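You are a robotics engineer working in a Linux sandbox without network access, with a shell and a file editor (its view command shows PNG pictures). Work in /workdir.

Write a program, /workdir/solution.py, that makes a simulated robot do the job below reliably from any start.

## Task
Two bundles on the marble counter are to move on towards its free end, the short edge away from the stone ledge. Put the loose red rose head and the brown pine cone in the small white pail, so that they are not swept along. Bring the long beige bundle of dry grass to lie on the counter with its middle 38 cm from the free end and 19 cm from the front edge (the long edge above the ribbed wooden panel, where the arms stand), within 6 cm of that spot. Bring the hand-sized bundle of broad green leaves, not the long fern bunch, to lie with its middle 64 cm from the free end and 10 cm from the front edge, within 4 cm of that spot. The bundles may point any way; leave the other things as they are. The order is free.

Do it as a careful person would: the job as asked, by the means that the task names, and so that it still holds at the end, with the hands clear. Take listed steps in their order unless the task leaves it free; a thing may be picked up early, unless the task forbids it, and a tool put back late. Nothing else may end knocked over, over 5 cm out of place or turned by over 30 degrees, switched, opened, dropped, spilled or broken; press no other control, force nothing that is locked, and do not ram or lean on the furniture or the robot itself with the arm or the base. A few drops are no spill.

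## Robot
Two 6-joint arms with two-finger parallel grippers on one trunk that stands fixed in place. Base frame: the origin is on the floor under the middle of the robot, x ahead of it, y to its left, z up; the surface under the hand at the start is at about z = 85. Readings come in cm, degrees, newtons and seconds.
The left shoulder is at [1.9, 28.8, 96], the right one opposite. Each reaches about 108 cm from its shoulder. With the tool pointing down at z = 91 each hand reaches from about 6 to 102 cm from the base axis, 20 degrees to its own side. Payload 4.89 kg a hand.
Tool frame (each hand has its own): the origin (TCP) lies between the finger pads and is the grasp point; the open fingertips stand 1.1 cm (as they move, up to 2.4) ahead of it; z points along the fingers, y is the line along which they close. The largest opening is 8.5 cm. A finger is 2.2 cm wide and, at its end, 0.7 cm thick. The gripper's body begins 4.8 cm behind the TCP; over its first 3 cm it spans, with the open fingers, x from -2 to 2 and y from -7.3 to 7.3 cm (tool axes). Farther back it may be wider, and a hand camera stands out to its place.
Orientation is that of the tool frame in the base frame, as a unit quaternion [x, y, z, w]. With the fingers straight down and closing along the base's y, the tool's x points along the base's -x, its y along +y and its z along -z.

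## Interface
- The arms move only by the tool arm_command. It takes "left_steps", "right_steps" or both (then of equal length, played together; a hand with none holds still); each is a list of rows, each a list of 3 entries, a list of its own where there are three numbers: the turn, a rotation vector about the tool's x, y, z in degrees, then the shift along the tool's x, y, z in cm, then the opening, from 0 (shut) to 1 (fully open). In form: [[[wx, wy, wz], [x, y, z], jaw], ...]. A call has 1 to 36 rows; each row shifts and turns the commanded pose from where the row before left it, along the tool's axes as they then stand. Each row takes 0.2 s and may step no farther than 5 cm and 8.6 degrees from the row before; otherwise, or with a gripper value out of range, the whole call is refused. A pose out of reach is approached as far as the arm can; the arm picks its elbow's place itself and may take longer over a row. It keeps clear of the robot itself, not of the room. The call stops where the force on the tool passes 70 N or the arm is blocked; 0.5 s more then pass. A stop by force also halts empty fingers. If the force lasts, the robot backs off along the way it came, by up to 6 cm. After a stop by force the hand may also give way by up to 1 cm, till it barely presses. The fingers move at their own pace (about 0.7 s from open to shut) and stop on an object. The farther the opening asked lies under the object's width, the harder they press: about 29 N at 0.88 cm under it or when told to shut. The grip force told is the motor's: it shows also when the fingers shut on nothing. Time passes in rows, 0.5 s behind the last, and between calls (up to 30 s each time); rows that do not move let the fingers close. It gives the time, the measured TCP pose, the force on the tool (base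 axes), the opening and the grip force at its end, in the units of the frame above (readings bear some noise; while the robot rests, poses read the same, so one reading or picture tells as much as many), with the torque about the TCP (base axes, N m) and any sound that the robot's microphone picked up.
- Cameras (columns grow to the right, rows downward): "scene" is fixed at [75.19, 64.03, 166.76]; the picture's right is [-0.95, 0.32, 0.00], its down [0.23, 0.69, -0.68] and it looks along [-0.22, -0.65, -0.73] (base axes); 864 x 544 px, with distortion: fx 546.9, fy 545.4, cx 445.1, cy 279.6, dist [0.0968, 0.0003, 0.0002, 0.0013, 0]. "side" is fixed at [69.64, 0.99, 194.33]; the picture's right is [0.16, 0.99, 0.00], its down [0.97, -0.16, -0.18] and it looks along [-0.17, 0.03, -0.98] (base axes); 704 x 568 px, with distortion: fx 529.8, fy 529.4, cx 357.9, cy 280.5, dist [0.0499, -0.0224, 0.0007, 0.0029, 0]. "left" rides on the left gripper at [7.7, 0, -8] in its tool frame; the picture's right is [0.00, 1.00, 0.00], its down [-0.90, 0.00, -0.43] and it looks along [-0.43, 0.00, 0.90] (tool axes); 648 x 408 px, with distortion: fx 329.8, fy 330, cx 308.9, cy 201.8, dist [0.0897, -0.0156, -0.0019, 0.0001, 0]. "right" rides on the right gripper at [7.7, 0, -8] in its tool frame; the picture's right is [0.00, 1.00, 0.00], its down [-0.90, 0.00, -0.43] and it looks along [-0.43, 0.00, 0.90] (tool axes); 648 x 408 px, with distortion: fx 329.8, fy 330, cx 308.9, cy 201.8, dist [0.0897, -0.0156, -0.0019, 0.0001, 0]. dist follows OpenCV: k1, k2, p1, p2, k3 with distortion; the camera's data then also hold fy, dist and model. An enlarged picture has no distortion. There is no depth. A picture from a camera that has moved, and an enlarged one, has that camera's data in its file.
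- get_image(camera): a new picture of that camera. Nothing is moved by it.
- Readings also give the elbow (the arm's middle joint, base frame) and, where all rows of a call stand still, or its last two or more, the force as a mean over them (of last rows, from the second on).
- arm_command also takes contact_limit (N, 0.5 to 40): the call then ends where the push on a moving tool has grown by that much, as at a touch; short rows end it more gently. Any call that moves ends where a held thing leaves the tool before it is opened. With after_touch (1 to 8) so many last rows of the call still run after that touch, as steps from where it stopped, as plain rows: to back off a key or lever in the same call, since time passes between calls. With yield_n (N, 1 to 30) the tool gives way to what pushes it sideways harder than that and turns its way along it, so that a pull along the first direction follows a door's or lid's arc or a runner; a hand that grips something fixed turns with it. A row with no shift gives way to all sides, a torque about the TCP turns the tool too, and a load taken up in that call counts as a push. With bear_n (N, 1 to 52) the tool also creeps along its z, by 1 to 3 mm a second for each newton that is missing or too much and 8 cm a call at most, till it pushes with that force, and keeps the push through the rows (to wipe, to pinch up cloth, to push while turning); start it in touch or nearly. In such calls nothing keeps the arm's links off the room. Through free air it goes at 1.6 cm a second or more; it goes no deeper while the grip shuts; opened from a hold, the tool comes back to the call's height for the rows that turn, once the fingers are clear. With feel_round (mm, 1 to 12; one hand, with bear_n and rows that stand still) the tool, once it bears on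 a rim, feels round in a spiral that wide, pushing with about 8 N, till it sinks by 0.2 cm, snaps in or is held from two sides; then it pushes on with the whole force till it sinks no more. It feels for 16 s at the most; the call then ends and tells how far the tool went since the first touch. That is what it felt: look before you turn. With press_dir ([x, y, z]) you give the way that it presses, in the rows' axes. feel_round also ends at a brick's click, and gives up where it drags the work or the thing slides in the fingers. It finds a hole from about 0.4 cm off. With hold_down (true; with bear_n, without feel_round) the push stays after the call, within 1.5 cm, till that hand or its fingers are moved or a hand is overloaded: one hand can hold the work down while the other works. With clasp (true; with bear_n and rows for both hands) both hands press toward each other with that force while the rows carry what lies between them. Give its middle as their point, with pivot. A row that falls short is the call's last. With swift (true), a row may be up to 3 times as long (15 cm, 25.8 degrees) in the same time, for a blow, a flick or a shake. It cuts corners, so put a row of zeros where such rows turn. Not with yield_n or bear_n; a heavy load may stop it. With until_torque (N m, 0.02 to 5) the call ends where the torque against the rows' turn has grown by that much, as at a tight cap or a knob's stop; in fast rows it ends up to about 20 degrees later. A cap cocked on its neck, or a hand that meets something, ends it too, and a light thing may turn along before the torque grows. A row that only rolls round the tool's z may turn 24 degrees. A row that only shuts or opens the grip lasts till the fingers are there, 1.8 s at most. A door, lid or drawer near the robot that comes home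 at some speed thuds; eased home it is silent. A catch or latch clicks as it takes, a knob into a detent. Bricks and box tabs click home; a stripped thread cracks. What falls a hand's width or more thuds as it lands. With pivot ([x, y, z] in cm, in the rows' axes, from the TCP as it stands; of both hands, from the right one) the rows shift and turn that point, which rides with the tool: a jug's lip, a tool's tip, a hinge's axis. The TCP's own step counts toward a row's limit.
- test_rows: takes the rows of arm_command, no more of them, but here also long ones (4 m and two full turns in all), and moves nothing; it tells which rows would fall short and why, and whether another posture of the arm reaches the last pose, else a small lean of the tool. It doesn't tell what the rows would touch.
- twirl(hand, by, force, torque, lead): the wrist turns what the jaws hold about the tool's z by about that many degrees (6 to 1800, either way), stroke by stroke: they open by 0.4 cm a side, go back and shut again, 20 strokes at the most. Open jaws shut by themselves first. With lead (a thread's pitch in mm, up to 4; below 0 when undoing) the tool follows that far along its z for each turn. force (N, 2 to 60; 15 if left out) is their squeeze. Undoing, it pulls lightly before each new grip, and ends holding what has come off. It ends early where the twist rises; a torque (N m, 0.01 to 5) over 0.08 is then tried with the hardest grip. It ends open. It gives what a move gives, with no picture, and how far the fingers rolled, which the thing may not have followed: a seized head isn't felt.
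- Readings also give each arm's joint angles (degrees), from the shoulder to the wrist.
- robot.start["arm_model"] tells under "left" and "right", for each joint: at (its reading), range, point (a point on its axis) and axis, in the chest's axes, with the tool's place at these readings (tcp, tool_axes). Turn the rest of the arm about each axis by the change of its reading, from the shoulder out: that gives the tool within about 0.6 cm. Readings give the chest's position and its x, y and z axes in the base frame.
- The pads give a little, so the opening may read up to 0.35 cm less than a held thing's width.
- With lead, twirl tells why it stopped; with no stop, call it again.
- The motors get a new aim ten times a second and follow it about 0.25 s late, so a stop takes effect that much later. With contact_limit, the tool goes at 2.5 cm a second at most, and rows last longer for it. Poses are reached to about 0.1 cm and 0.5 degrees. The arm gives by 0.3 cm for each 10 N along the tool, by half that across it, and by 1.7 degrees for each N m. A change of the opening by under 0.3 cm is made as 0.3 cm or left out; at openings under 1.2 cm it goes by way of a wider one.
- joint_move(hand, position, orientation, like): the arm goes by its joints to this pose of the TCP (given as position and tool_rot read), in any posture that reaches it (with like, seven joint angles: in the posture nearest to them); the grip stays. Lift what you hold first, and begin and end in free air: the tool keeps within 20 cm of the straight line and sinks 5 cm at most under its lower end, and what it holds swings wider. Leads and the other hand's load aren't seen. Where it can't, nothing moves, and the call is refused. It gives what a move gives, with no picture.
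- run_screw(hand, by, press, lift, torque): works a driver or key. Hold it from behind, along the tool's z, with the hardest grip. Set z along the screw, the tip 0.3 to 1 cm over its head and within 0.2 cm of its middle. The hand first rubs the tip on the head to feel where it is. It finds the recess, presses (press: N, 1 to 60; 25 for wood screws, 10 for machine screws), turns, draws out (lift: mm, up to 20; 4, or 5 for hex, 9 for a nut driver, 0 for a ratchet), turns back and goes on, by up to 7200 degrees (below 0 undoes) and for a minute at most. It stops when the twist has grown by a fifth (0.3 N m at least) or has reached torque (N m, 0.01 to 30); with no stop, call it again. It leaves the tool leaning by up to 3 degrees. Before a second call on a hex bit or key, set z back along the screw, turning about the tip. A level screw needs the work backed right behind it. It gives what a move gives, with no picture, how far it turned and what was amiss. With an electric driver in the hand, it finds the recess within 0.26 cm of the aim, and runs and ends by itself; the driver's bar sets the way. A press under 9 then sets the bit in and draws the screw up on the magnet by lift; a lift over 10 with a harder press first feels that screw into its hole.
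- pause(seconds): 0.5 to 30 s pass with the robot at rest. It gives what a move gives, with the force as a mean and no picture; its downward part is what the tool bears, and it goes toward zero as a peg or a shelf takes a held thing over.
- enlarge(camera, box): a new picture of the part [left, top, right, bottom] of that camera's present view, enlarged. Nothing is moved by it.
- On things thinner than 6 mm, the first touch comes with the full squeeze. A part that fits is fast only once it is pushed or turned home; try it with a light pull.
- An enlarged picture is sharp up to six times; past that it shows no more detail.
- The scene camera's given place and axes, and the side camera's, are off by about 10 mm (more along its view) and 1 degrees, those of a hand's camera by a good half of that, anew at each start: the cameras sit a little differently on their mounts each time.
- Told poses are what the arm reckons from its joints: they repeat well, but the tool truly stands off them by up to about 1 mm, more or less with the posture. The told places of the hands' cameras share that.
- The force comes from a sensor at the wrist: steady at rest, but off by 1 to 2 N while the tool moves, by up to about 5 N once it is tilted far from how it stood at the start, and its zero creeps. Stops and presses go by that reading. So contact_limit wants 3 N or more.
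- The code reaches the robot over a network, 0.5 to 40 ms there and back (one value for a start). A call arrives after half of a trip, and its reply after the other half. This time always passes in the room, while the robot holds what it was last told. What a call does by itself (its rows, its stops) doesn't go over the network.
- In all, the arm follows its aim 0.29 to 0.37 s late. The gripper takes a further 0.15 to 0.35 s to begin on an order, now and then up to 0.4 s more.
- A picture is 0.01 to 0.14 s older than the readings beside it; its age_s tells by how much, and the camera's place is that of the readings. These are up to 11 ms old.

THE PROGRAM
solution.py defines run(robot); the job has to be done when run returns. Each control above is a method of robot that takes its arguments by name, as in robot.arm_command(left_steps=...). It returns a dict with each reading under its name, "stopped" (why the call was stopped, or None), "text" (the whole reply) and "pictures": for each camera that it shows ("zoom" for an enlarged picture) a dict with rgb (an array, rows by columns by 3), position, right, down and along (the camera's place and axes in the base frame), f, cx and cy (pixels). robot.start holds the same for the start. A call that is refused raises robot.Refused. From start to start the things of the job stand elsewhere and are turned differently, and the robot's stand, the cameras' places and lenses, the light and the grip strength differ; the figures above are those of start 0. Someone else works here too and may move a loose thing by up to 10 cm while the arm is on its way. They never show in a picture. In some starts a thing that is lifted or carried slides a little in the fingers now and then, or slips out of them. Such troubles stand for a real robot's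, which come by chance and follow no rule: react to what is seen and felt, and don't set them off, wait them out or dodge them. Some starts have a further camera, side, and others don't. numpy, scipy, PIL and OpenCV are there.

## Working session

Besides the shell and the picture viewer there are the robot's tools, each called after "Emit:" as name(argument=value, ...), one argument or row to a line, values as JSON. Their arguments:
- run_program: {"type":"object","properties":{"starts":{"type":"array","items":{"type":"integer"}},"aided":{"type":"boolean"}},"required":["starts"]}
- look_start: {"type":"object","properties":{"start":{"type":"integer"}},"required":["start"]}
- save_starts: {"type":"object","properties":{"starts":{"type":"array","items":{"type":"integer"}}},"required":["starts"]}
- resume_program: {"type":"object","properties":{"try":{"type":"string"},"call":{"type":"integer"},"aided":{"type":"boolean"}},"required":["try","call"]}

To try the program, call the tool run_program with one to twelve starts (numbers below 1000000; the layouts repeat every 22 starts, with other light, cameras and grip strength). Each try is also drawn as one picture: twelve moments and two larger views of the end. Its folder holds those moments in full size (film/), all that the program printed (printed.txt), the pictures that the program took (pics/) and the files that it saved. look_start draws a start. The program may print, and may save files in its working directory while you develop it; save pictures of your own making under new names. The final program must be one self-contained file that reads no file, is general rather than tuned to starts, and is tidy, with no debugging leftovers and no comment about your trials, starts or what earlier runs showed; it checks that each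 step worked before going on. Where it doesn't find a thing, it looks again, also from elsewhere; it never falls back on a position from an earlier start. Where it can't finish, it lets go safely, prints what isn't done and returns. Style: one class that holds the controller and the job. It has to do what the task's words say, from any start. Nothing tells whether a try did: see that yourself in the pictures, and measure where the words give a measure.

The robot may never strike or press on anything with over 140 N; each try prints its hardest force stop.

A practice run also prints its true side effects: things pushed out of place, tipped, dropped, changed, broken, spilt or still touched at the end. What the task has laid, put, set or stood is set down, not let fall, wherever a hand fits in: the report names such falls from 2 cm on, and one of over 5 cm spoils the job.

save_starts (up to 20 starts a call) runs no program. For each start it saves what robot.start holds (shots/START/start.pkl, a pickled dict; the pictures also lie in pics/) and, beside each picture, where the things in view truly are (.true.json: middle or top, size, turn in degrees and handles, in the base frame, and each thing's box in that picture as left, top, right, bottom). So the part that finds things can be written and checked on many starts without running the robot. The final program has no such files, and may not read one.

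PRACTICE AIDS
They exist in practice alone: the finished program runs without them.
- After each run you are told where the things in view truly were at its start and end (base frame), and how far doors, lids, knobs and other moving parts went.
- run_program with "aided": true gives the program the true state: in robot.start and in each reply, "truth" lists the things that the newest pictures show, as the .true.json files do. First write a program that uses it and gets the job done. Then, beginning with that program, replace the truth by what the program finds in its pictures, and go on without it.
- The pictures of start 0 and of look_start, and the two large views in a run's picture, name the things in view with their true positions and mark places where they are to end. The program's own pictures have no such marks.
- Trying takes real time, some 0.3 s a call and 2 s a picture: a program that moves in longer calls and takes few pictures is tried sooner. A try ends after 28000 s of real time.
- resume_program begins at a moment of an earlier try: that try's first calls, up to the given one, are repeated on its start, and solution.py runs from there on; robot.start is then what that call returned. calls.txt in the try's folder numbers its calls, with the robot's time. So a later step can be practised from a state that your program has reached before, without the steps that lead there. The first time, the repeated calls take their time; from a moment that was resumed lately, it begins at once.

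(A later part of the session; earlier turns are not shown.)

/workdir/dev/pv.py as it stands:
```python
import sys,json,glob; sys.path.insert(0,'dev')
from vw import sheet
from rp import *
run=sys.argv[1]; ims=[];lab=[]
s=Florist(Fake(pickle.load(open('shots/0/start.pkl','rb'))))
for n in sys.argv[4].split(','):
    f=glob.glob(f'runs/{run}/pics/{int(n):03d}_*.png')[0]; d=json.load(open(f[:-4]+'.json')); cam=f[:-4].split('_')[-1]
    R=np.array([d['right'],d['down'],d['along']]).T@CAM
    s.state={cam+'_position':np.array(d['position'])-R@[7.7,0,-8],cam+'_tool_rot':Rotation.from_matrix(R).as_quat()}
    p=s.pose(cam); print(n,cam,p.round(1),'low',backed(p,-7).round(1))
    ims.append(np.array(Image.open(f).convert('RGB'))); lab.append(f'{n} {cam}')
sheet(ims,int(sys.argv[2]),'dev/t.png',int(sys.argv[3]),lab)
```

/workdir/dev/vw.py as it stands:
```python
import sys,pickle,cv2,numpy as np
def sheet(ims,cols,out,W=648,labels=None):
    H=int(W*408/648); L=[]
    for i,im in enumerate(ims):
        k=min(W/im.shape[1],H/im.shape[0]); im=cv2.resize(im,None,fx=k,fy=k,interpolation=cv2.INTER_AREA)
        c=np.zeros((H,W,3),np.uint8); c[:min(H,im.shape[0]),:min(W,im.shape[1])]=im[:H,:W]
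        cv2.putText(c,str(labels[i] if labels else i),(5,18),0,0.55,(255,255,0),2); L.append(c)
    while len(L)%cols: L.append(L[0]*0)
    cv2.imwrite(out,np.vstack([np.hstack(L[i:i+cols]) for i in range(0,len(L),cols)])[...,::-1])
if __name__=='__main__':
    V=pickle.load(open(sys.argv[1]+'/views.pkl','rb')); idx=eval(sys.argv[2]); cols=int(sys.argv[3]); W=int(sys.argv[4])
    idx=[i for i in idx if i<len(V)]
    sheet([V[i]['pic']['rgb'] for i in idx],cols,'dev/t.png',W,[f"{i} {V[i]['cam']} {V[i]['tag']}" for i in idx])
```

```bash
cd /workdir && python3 - <<'EOF'
import numpy as np
# start: counter(x,y), grass, leaves, pail, rose, cone   (true end places as reported)
R={166:((44,10),(48.1,22.5),(40.2,-3.0),(75.7,-16.4),(76.4,-13.5),(72.4,-16.1)),
167:((49,10),(53.3,22.4),(45.5,-3.5),(89.5,-24.9),(90.4,-22.0),(88.4,-26.6)),
168:((49,10),(53.0,22.4),(45.3,-3.6),(82.6,-14.7),(85.6,-14.4),(81.0,-14.6)),
169:((49,10),(53.2,22.2),(45.2,-3.3),(86.5,-15.0),(87.1,-13.9),(83.9,-16.0)),
170:((49,5),(53.4,17.3),(44.7,-8.3),(98.5,-22.4),(96.7,-25.4),(101.0,-22.3)),
171:((54,10),(58.1,22.5),(50.3,-3.2),(91.1,-24.0),(93.0,-23.3),(89.0,-26.2)),
172:((49,15),(53.3,27.6),(45.0,1.9),(96.8,2.7),(97.4,3.6),(97.6,-0.5)),
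173:((54,10),(58.3,22.4),(50.1,-2.6),(87.9,-21.5),(90.6,-21.3),(86.7,-21.9)),
174:((49,5),(53.3,17.1),(45.1,-8.6),(86.4,-3.0),(89.8,-4.4),(85.3,-1.5)),
175:((49,10),(53.4,22.4),(45.4,-3.2),(90.3,-0.8),(87.9,-3.2),(91.0,1.9)),
176:((49,10),(53.3,22.1),(45.5,-4.0),(81.5,-0.6),(83.8,-1.8),(79.5,0.3)),
177:((49,10),(53.1,22.1),(45.3,-3.6),(93.5,-16.1),(92.3,-19.2),(92.9,-14.3)),
178:((49,15),(53.2,27.3),(45.3,1.3),(87.7,-5.7),(84.0,-5.8),(88.2,-3.1)),
179:((49,10),(53.2,22.5),(45.1,-3.5),(81.7,2.6),(83.7,4.5),(80.3,1.1)),
180:((44,10),(48.3,22.3),(39.8,-3.3),(81.4,-10.8),(81.5,-10.9),(81.6,-10.9)),
181:((44,10),(48.3,22.3),(39.9,-2.9),(84.8,-18.3),(84.7,-15.3),(84.4,-19.4)),
182:((49,15),(53.3,27.3),(45.2,1.6),(92.5,-9.4),(92.6,-5.8),(92.0,-9.9)),
183:((54,5),(59.8,18.7),(49.8,-8.5),(85.6,-21.3),(82.2,-21.5),(86.2,-24.2)),
184:((49,10),(53.5,22.3),(45.6,-3.4),(80.8,4.6),(82.2,6.8),(79.3,3.9)),
185:((44,15),(48.1,27.3),(39.8,1.8),(79.7,-3.6),(75.8,-2.4),(80.3,-3.0)),
186:((44,10),(48.2,22.2),(40.3,-4.1),(94.1,-8.2),(91.8,-6.6),(95.6,-8.5)),
187:((54,5),(58.3,17.3),(50.3,-8.0),(87.7,-25.7),(89.0,-22.6),(88.2,-27.1))}
n=np.linalg.norm
E=np.array([[n(g-c-[5,13]),n(l-c+[4,13]),n(r-p),n(k-p)] for c,g,l,p,r,k in map(np.array,R.values())])
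print('worst grass, leaves, rose-from-pail-axis, cone-from-pail-axis',E.max(0).round(2))
EOF
```

```text
worst grass, leaves, rose-from-pail-axis, cone-from-pail-axis [1.27 1.14 4.08 3.31]
```

```bash
cd /workdir && ls runs/038_start180/pics/*.png | xargs -n1 basename | tail -32 | tr '\n' ' '; echo; python3 dev/pv.py 038_start180 3 430 117,180,182,185,194,195
```

```text
170_right.png 172_left.png 173_right.png 175_left.png 176_right.png 180_right.png 182_right.png 185_right.png 194_left.png 195_right.png 197_left.png 198_right.png 201_left.png 202_right.png 204_left.png 205_right.png 207_left.png 208_right.png 211_right.png 213_right.png 217_right.png 220_right.png 230_left.png 231_right.png 233_left.png 234_right.png 236_left.png 237_right.png 239_left.png 240_right.png 242_left.png 243_right.png 
117 right [ 81.6 -12.6 111.9 -66.9   1.7   0.6] low [ 81.8 -12.5 104.9 -66.9   1.7   0.6]
180 right [ 45.2 -17.4 110.6 -38.3  -0.    0.2] low [ 45.1 -17.4 103.6 -38.3  -0.    0.2]
182 right [ 40.3 -23.7 110.6 -38.4   0.4   0.6] low [ 40.3 -23.6 103.6 -38.4   0.4   0.6]
185 right [ 42.7 -20.8 100.4 -38.4   0.1  -0.3] low [ 42.7 -20.9  93.4 -38.4   0.1  -0.3]
194 left [ 38.1  25.1 128.    0.1   0.1   0.3] low [ 38.1  25.1 121.    0.1   0.1   0.3]
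195 right [ 38.  -19.8 127.9  -0.3  -0.1  -0.1] low [ 38.  -19.9 120.9  -0.3  -0.1  -0.1]
```

View /workdir/dev/t.png

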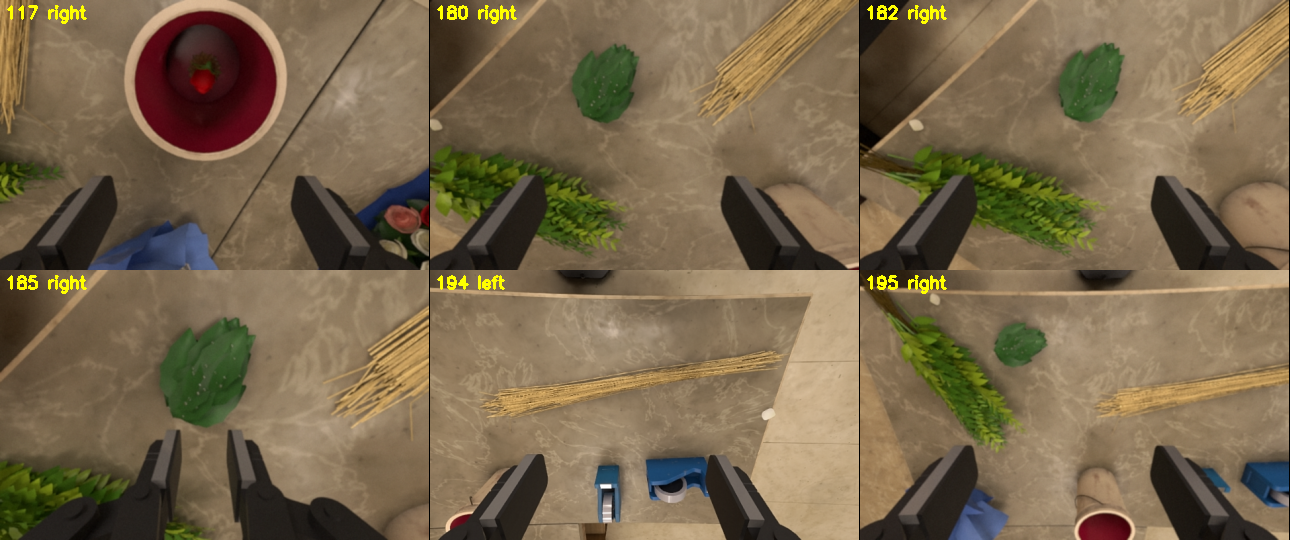

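```bash
cd /workdir && for r in 037_start167 037_start171; do ls runs/$r/pics/*.png | xargs -n1 basename | sed -n 15,34p | tr '\n' ' '; echo; sed -n 18,60p runs/$r/calls.txt | tr '\n' ';' | cut -c1-1300; echo; done
```

```text
021_right.png 023_right.png 027_right.png 030_right.png 052_right.png 056_left.png 057_right.png 059_left.png 060_right.png 063_left.png 064_right.png 066_left.png 067_right.png 070_left.png 071_right.png 075_right.png 077_right.png 081_right.png 084_right.png 098_right.png 
18 22.7 s get_image;19 23.8 s arm_command;20 23.9 s get_image;21 26.9 s arm_command;22 30.8 s arm_command;23 30.9 s get_image;24 34.6 s arm_command;25 34.6 s get_image;26 36.1 s arm_command;27 37.4 s arm_command;28 38.8 s arm_command;29 40.2 s arm_command;30 41.0 s arm_command;31 41.9 s arm_command;32 42.7 s arm_command;33 44.5 s arm_command;34 47.6 s arm_command;35 48.4 s arm_command;36 49.2 s arm_command;37 50.1 s arm_command;38 51.3 s arm_command;39 52.7 s arm_command;40 55.2 s arm_command;41 57.0 s arm_command;42 61.7 s arm_command;43 61.7 s get_image;44 66.6 s arm_command;45 68.4 s arm_command;46 68.4 s get_image;47 68.5 s get_image;48 70.9 s arm_command;49 70.9 s get_image;50 71.0 s get_image;51 74.6 s arm_command;52 74.6 s get_image;53 74.7 s get_image;54 77.4 s arm_command;55 77.5 s get_image;56 77.6 s get_image;57 79.9 s arm_command;58 79.9 s get_image;59 80.0 s get_image;60 84.2 s arm_command;

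021_right.png 023_right.png 027_right.png 030_right.png 052_right.png 056_left.png 057_right.png 059_left.png 060_right.png 063_left.png 064_right.png 066_left.png 067_right.png 070_left.png 071_right.png 075_right.png 077_right.png 081_right.png 083_right.png 097_right.png 
18 23.3 s get_image;19 24.5 s arm_command;20 24.5 s get_image;21 28.4 s arm_command;22 30.0 s arm_command;23 30.1 s get_image;24 33.6 s arm_command;25 33.6 s get_image;26 35.3 s arm_command;27 36.5 s arm_command;28 37.6 s arm_command;29 38.4 s arm_command;30 39.2 s arm_command;31 40.0 s arm_command;32 40.8 s arm_command;33 42.7 s arm_command;34 45.8 s arm_command;35 46.6 s arm_command;36 47.5 s arm_command;37 48.3 s arm_command;38 49.5 s arm_command;39 51.0 s arm_command;40 54.0 s arm_command;41 56.0 s arm_command;42 60.8 s arm_command;43 60.8 s get_image;44 65.6 s arm_command;45 67.4 s arm_command;46 67.5 s get_image;47 67.5 s get_image;48 69.9 s arm_command;49 70.0 s get_image;50 70.1 s get_image;51 73.7 s arm_command;52 73.7 s get_image;53 73.8 s get_image;54 76.5 s arm_command;55 76.6 s get_image;56 76.7 s get_image;57 79.2 s arm_command;58 79.2 s get_image;59 79.4 s get_image;60 83.8 s arm_command;
```

View /workdir/runs/037_start171/film.png

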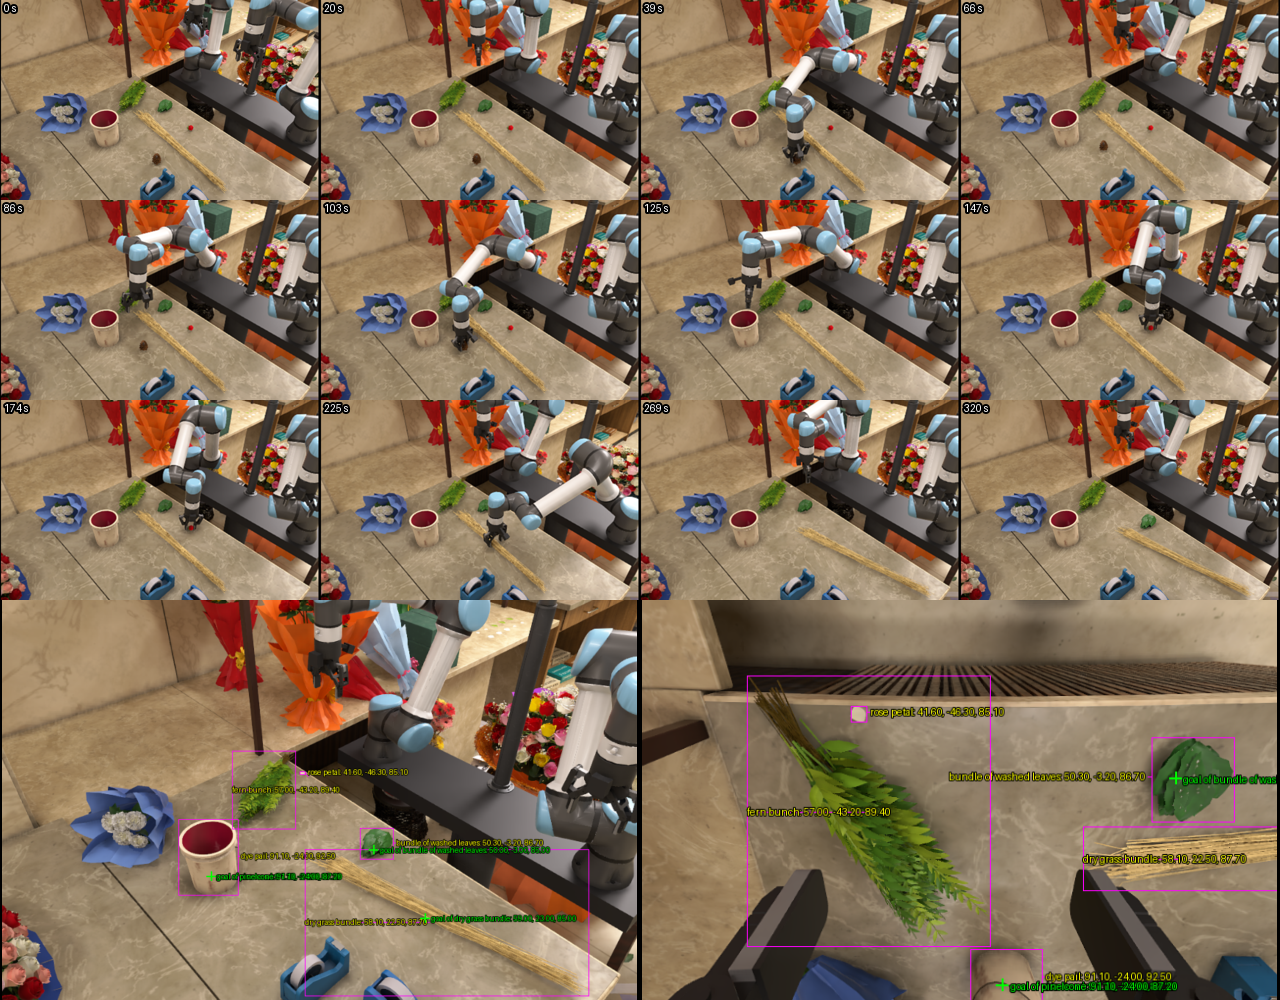

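View /workdir/runs/037_start167/film.png

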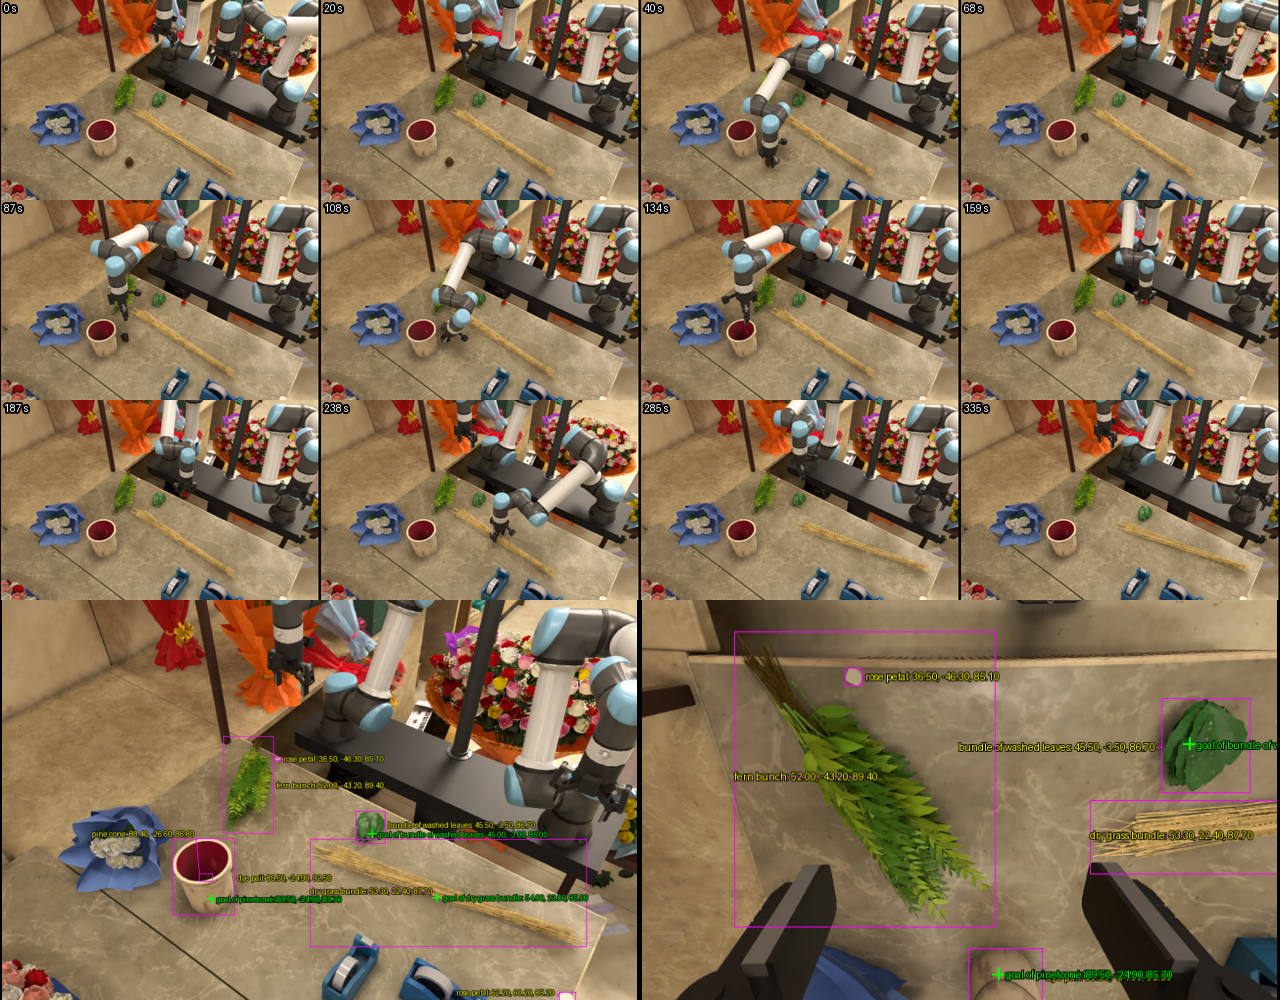

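Emit:
run_program(
  starts=[5000,5001,5002,5003,5004,5005,5006,5007,5008,5009,5010],
)

```text
start 5000: the program ran to its end; ended at 492 s after 361 calls; force stops 0; side effects: none; picture: runs/039_start5000/film.png
truly, at the start (base frame, cm): rose head middle [37.3, 17.7, 86.7], turned -174.0 degrees; dye pail middle [92.6, -9.3, 92.5], turned -111.0 degrees; pine cone middle [73.4, 16.3, 87.8], turned 65.0 degrees; dry grass bundle middle [62.0, 8.0, 87.7], turned 0.0 degrees; marble counter top [49.0, 15.0, 85.0], turned -90.0 degrees; bundle of washed leaves middle [45.4, -17.7, 86.7], turned 0.0 degrees; fern bunch middle [52.0, -38.2, 89.4], turned -90.0 degrees; posy in blue paper middle [94.4, -45.3, 95.8], turned -90.0 degrees; rose petal middle [36.6, -41.3, 85.1], turned 110.0 degrees
truly, at the end (base frame, cm): rose head middle [92.4, -12.8, 86.8], turned -49.0 degrees; dye pail middle [92.7, -9.3, 92.5], turned -111.0 degrees; pine cone middle [93.7, -8.3, 88.2], turned 61.0 degrees; dry grass bundle middle [53.2, 27.8, 87.7], turned 15.0 degrees; marble counter top [49.0, 15.0, 85.0], turned -90.0 degrees; bundle of washed leaves middle [45.0, 1.9, 86.7], turned 3.0 degrees; fern bunch middle [52.0, -38.2, 89.4], turned -90.0 degrees; rose petal middle [36.6, -41.3, 85.1], turned 110.0 degrees
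truly, parts that move: blue tape dispenser roll turns from 0 (shut) to 360 (open) degrees: -0 at the start, -0 to -0 on the way, -0 at the end; blue small tape dispenser roll turns from 0 (shut) to 360 (open) degrees: -0 at the start, -0 to -0 on the way, -0 at the end
stow cone: it is not between the fingers
Done.

start 5001: the program ran to its end; ended at 254 s after 186 calls; force stops 0; side effects: none; picture: runs/039_start5001/film.png
truly, at the start (base frame, cm): rose head middle [48.7, 4.1, 86.7], turned -108.0 degrees; dye pail middle [85.6, -21.4, 92.5], turned 86.0 degrees; pine cone middle [79.8, -7.3, 87.8], turned -103.0 degrees; dry grass bundle middle [67.5, 8.5, 87.7], turned 178.0 degrees; marble counter top [54.0, 5.0, 85.0], turned -90.0 degrees; bundle of washed leaves middle [52.1, -25.9, 86.7], turned -170.0 degrees; fern bunch middle [57.0, -48.2, 89.4], turned -90.0 degrees
truly, at the end (base frame, cm): rose head middle [83.3, -18.9, 87.1], turned -117.0 degrees; dye pail middle [85.4, -21.3, 92.5], turned 86.0 degrees; pine cone middle [86.8, -22.5, 86.8], turned -93.0 degrees; dry grass bundle middle [59.9, 18.5, 87.7], turned -170.0 degrees; marble counter top [54.0, 5.0, 85.0], turned -90.0 degrees; bundle of washed leaves middle [50.0, -8.5, 86.7], turned -170.0 degrees; rose petal middle [41.6, -51.3, 85.1], turned 110.0 degrees; fern bunch middle [57.0, -48.2, 89.4], turned -90.0 degrees
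truly, parts that move: blue tape dispenser roll turns from 0 (shut) to 360 (open) degrees: -0 at the start, -0 to -0 on the way, -0 at the end; blue small tape dispenser roll turns from 0 (shut) to 360 (open) degrees: -0 at the start, -0 to -0 on the way, -0 at the end
Done.

start 5002: the program ran to its end; ended at 262 s after 183 calls; force stops 0; side effects: none; picture: runs/039_start5002/film.png
truly, at the start (base frame, cm): rose head middle [48.3, 2.7, 86.7], turned 125.0 degrees; dye pail middle [80.6, 4.6, 92.5], turned -37.0 degrees; pine cone middle [80.1, -12.1, 87.8], turned -80.0 degrees; dry grass bundle middle [62.0, 3.0, 87.7], turned 0.0 degrees; marble counter top [49.0, 10.0, 85.0], turned -90.0 degrees; bundle of washed leaves middle [45.4, -22.7, 86.7], turned 0.0 degrees
truly, at the end (base frame, cm): rose head middle [80.4, 4.7, 92.7], turned 126.0 degrees; dye pail middle [80.8, 4.6, 92.5], turned -37.0 degrees; pine cone middle [80.2, 4.5, 88.2], turned -80.0 degrees; dry grass bundle middle [53.2, 22.1, 87.7], turned 16.0 degrees; marble counter top [49.0, 10.0, 85.0], turned -90.0 degrees; bundle of washed leaves middle [45.1, -3.1, 86.7], turned 4.0 degrees; fern bunch middle [52.0, -43.2, 89.4], turned -90.0 degrees; rose petal middle [36.6, -46.3, 85.1], turned 110.0 degrees; rose petal middle [62.2, 60.3, 85.2], turned -100.0 degrees
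truly, parts that move: blue tape dispenser roll turns from 0 (shut) to 360 (open) degrees: -0 at the start, -0 to -0 on the way, -0 at the end; blue small tape dispenser roll turns from 0 (shut) to 360 (open) degrees: -0 at the start, -0 to -0 on the way, -0 at the end
Done.

start 5003: the program ran to its end; ended at 263 s after 189 calls; force stops 0; side effects: none; picture: runs/039_start5003/film.png
truly, at the start (base frame, cm): rose head middle [44.3, -5.5, 86.7], turned 40.0 degrees; dye pail middle [79.6, -3.6, 92.5], turned -10.0 degrees; pine cone middle [71.7, 9.3, 87.8], turned -16.0 degrees; dry grass bundle middle [57.0, 8.0, 87.7], turned 0.0 degrees; marble counter top [44.0, 15.0, 85.0], turned -90.0 degrees; bundle of washed leaves middle [41.6, -16.4, 86.7], turned -171.0 degrees; fern bunch middle [47.0, -38.2, 89.4], turned -90.0 degrees
truly, at the end (base frame, cm): rose head middle [88.4, 2.2, 87.1], turned 41.0 degrees; dye pail middle [86.0, 3.2, 92.5], turned -8.0 degrees; pine cone middle [83.2, 4.6, 88.2], turned 65.0 degrees; dry grass bundle middle [47.9, 27.7, 87.7], turned 16.0 degrees; marble counter top [44.0, 15.0, 85.0], turned -90.0 degrees; bundle of washed leaves middle [39.5, 2.4, 86.7], turned -170.0 degrees; fern bunch middle [47.0, -38.2, 89.4], turned -90.0 degrees; rose petal middle [31.5, -41.3, 85.1], turned 110.0 degrees; rose petal middle [57.2, 65.2, 85.2], turned -100.0 degrees
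truly, parts that move: blue tape dispenser roll turns from 0 (shut) to 360 (open) degrees: -0 at the start, -0 to -0 on the way, -0 at the end; blue small tape dispenser roll turns from 0 (shut) to 360 (open) degrees: -0 at the start, -0 to -0 on the way, -0 at the end
Done.

start 5004: the program ran to its end; ended at 253 s after 182 calls; force stops 0; side effects: none; picture: runs/039_start5004/film.png
truly, at the start (base frame, cm): rose head middle [35.9, 6.9, 86.7], turned 89.0 degrees; dye pail middle [94.1, -8.3, 92.5], turned -164.0 degrees; pine cone middle [70.3, -4.3, 87.8], turned -47.0 degrees; dry grass bundle middle [57.0, 3.0, 87.7], turned 0.0 degrees; marble counter top [44.0, 10.0, 85.0], turned -90.0 degrees; bundle of washed leaves middle [40.4, -22.7, 86.7], turned 0.0 degrees
truly, at the end (base frame, cm): rose head middle [95.1, -10.8, 86.9], turned -92.0 degrees; dye pail middle [94.1, -8.3, 92.5], turned -164.0 degrees; pine cone middle [95.1, -6.9, 88.2], turned -27.0 degrees; dry grass bundle middle [48.2, 22.2, 87.7], turned 15.0 degrees; marble counter top [44.0, 10.0, 85.0], turned -90.0 degrees; bundle of washed leaves middle [40.1, -3.5, 86.7], turned 2.0 degrees; fern bunch middle [47.0, -43.2, 89.4], turned -90.0 degrees; rose petal middle [31.6, -46.3, 85.1], turned 110.0 degrees
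truly, parts that move: blue tape dispenser roll turns from 0 (shut) to 360 (open) degrees: -0 at the start, -0 to -0 on the way, -0 at the end; blue small tape dispenser roll turns from 0 (shut) to 360 (open) degrees: -0 at the start, -0 to -0 on the way, -0 at the end
Done.

start 5005: the program ran to its end; ended at 252 s after 182 calls; force stops 0; side effects: none; picture: runs/039_start5005/film.png
truly, at the start (base frame, cm): rose head middle [54.6, -15.3, 86.7], turned 158.0 degrees; dye pail middle [87.7, -25.7, 92.5], turned 90.0 degrees; pine cone middle [82.1, -7.5, 87.8], turned 144.0 degrees; dry grass bundle middle [67.0, -2.0, 87.7], turned 0.0 degrees; marble counter top [54.0, 5.0, 85.0], turned -90.0 degrees; bundle of washed leaves middle [50.4, -27.7, 86.7], turned 0.0 degrees
truly, at the end (base frame, cm): rose head middle [87.4, -27.6, 87.3], turned 162.0 degrees; dye pail middle [87.7, -25.7, 92.5], turned 90.0 degrees; pine cone middle [91.0, -25.9, 88.2], turned 158.0 degrees; dry grass bundle middle [58.3, 17.5, 87.7], turned 15.0 degrees; marble counter top [54.0, 5.0, 85.0], turned -90.0 degrees; bundle of washed leaves middle [50.2, -8.3, 86.7], turned 2.0 degrees; rose petal middle [41.5, -51.3, 85.1], turned 110.0 degrees; fern bunch middle [57.0, -48.2, 89.4], turned -90.0 degrees
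truly, parts that move: blue tape dispenser roll turns from 0 (shut) to 360 (open) degrees: -0 at the start, -0 to -0 on the way, -0 at the end; blue small tape dispenser roll turns from 0 (shut) to 360 (open) degrees: -0 at the start, -0 to -0 on the way, -0 at the end
Done.

start 5006: the program ran to its end; ended at 243 s after 177 calls; force stops 0; side effects: none; picture: runs/039_start5006/film.png
truly, at the start (base frame, cm): rose head middle [33.7, 13.9, 86.7], turned 155.0 degrees; dye pail middle [75.6, -16.3, 92.5], turned -158.0 degrees; pine cone middle [76.7, 10.7, 87.8], turned 147.0 degrees; dry grass bundle middle [57.0, 3.0, 87.7], turned 0.0 degrees; marble counter top [44.0, 10.0, 85.0], turned -90.0 degrees; bundle of washed leaves middle [40.4, -22.7, 86.7], turned 0.0 degrees
truly, at the end (base frame, cm): rose head middle [74.7, -13.0, 89.1], turned -140.0 degrees; dye pail middle [75.6, -16.3, 92.5], turned -158.0 degrees; pine cone middle [75.7, -14.6, 86.8], turned 179.0 degrees; dry grass bundle middle [48.1, 22.4, 87.7], turned 16.0 degrees; marble counter top [44.0, 10.0, 85.0], turned -90.0 degrees; bundle of washed leaves middle [40.5, -3.1, 86.7], turned 0.0 degrees; fern bunch middle [47.0, -43.2, 89.4], turned -90.0 degrees; rose petal middle [31.5, -46.3, 85.1], turned 110.0 degrees; rose petal middle [57.2, 60.2, 85.2], turned -100.0 degrees
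truly, parts that move: blue tape dispenser roll turns from 0 (shut) to 360 (open) degrees: -0 at the start, -0 to -0 on the way, -0 at the end; blue small tape dispenser roll turns from 0 (shut) to 360 (open) degrees: -0 at the start, -0 to -0 on the way, -0 at the end
Done.

start 5007: the program ran to its end; ended at 257 s after 182 calls; force stops 0; side effects: none; picture: runs/039_start5007/film.png
truly, at the start (base frame, cm): rose head middle [38.3, -8.9, 86.7], turned 126.0 degrees; dye pail middle [89.5, -24.9, 92.5], turned -72.0 degrees; pine cone middle [89.8, -7.9, 87.8], turned 16.0 degrees; dry grass bundle middle [62.0, 3.0, 87.7], turned 0.0 degrees; marble counter top [49.0, 10.0, 85.0], turned -90.0 degrees; bundle of washed leaves middle [45.4, -22.7, 86.7], turned 0.0 degrees; fern bunch middle [52.0, -43.2, 89.4], turned -90.0 degrees
truly, at the end (base frame, cm): rose head middle [87.5, -26.7, 86.6], turned 139.0 degrees; dye pail middle [89.5, -24.8, 92.5], turned -72.0 degrees; pine cone middle [91.0, -24.0, 88.2], turned 40.0 degrees; dry grass bundle middle [53.2, 22.5, 87.7], turned 16.0 degrees; marble counter top [49.0, 10.0, 85.0], turned -90.0 degrees; bundle of washed leaves middle [45.3, -3.7, 86.7], turned 3.0 degrees; fern bunch middle [52.0, -43.2, 89.4], turned -90.0 degrees; rose petal middle [36.6, -46.3, 85.1], turned 110.0 degrees; rose petal middle [62.2, 60.3, 85.2], turned -100.0 degrees
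truly, parts that move: blue tape dispenser roll turns from 0 (shut) to 360 (open) degrees: -0 at the start, -0 to -0 on the way, -0 at the end; blue small tape dispenser roll turns from 0 (shut) to 360 (open) degrees: -0 at the start, -0 to -0 on the way, -0 at the end
Done.

start 5008: the program ran to its end; ended at 254 s after 183 calls; force stops 0; side effects: none; picture: runs/039_start5008/film.png
truly, at the start (base frame, cm): rose head middle [45.6, 4.7, 86.7], turned -35.0 degrees; dye pail middle [82.5, -14.8, 92.5], turned -88.0 degrees; pine cone middle [86.5, 2.1, 87.8], turned 148.0 degrees; dry grass bundle middle [62.0, 3.0, 87.7], turned 0.0 degrees; marble counter top [49.0, 10.0, 85.0], turned -90.0 degrees; bundle of washed leaves middle [45.4, -22.7, 86.7], turned 0.0 degrees
truly, at the end (base frame, cm): rose head middle [85.4, -13.5, 86.9], turned 114.0 degrees; dye pail middle [82.4, -14.7, 92.5], turned -88.0 degrees; pine cone middle [81.6, -14.7, 86.8], turned 21.0 degrees; dry grass bundle middle [53.3, 22.5, 87.7], turned 16.0 degrees; marble counter top [49.0, 10.0, 85.0], turned -90.0 degrees; bundle of washed leaves middle [45.3, -3.5, 86.7], turned 5.0 degrees; fern bunch middle [52.0, -43.2, 89.4], turned -90.0 degrees; rose petal middle [36.6, -46.3, 85.1], turned 110.0 degrees; rose petal middle [62.2, 60.3, 85.2], turned -100.0 degrees
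truly, parts that move: blue tape dispenser roll turns from 0 (shut) to 360 (open) degrees: -0 at the start, -0 to -0 on the way, -0 at the end; blue small tape dispenser roll turns from 0 (shut) to 360 (open) degrees: -0 at the start, -0 to -0 on the way, -0 at the end
Done.

start 5009: the program ran to its end; ended at 262 s after 183 calls; force stops 0; side effects: none; picture: runs/039_start5009/film.png
truly, at the start (base frame, cm): rose head middle [39.3, 9.1, 86.7], turned 31.0 degrees; dye pail middle [86.3, -14.9, 92.5], turned 24.0 degrees; pine cone middle [86.0, 9.4, 87.8], turned 158.0 degrees; dry grass bundle middle [62.0, 3.0, 87.7], turned 0.0 degrees; marble counter top [49.0, 10.0, 85.0], turned -90.0 degrees; bundle of washed leaves middle [45.4, -22.7, 86.7], turned 0.0 degrees; fern bunch middle [52.0, -43.2, 89.4], turned -90.0 degrees
truly, at the end (base frame, cm): rose head middle [84.9, -14.4, 87.3], turned 65.0 degrees; dye pail middle [86.3, -14.9, 92.5], turned 24.0 degrees; pine cone middle [85.3, -18.1, 88.2], turned 128.0 degrees; dry grass bundle middle [53.1, 22.4, 87.7], turned 16.0 degrees; marble counter top [49.0, 10.0, 85.0], turned -90.0 degrees; bundle of washed leaves middle [45.1, -3.4, 86.7], turned 6.0 degrees; fern bunch middle [52.0, -43.2, 89.4], turned -90.0 degrees; rose petal middle [36.6, -46.3, 85.1], turned 110.0 degrees; rose petal middle [62.2, 60.3, 85.2], turned -100.0 degrees
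truly, parts that move: blue tape dispenser roll turns from 0 (shut) to 360 (open) degrees: -0 at the start, -0 to -0 on the way, -0 at the end; blue small tape dispenser roll turns from 0 (shut) to 360 (open) degrees: -0 at the start, -0 to -0 on the way, -0 at the end
Done.

start 5010: the program ran to its end; ended at 256 s after 179 calls; force stops 0; side effects: none; picture: runs/039_start5010/film.png
truly, at the start (base frame, cm): rose head middle [46.6, 8.6, 86.7], turned 95.0 degrees; dye pail middle [98.4, -22.4, 92.5], turned -89.0 degrees; pine cone middle [79.5, -18.6, 87.8], turned -93.0 degrees; dry grass bundle middle [62.0, -2.0, 87.7], turned 0.0 degrees; marble counter top [49.0, 5.0, 85.0], turned -90.0 degrees; bundle of washed leaves middle [46.9, -26.8, 86.7], turned -172.0 degrees
truly, at the end (base frame, cm): rose head middle [96.2, -24.2, 87.0], turned -148.0 degrees; dye pail middle [98.5, -22.4, 92.5], turned -89.0 degrees; pine cone middle [100.5, -21.5, 88.2], turned 115.0 degrees; dry grass bundle middle [53.1, 17.4, 87.7], turned 16.0 degrees; marble counter top [49.0, 5.0, 85.0], turned -90.0 degrees; bundle of washed leaves middle [44.7, -8.3, 86.7], turned -173.0 degrees; fern bunch middle [52.0, -48.2, 89.4], turned -90.0 degrees; rose petal middle [36.6, -51.3, 85.1], turned 110.0 degrees; rose petal middle [62.2, 55.3, 85.2], turned -100.0 degrees
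truly, parts that move: blue tape dispenser roll turns from 0 (shut) to 360 (open) degrees: -0 at the start, -0 to -0 on the way, -0 at the end; blue small tape dispenser roll turns from 0 (shut) to 360 (open) degrees: -0 at the start, -0 to -0 on the way, -0 at the end
Done.
```

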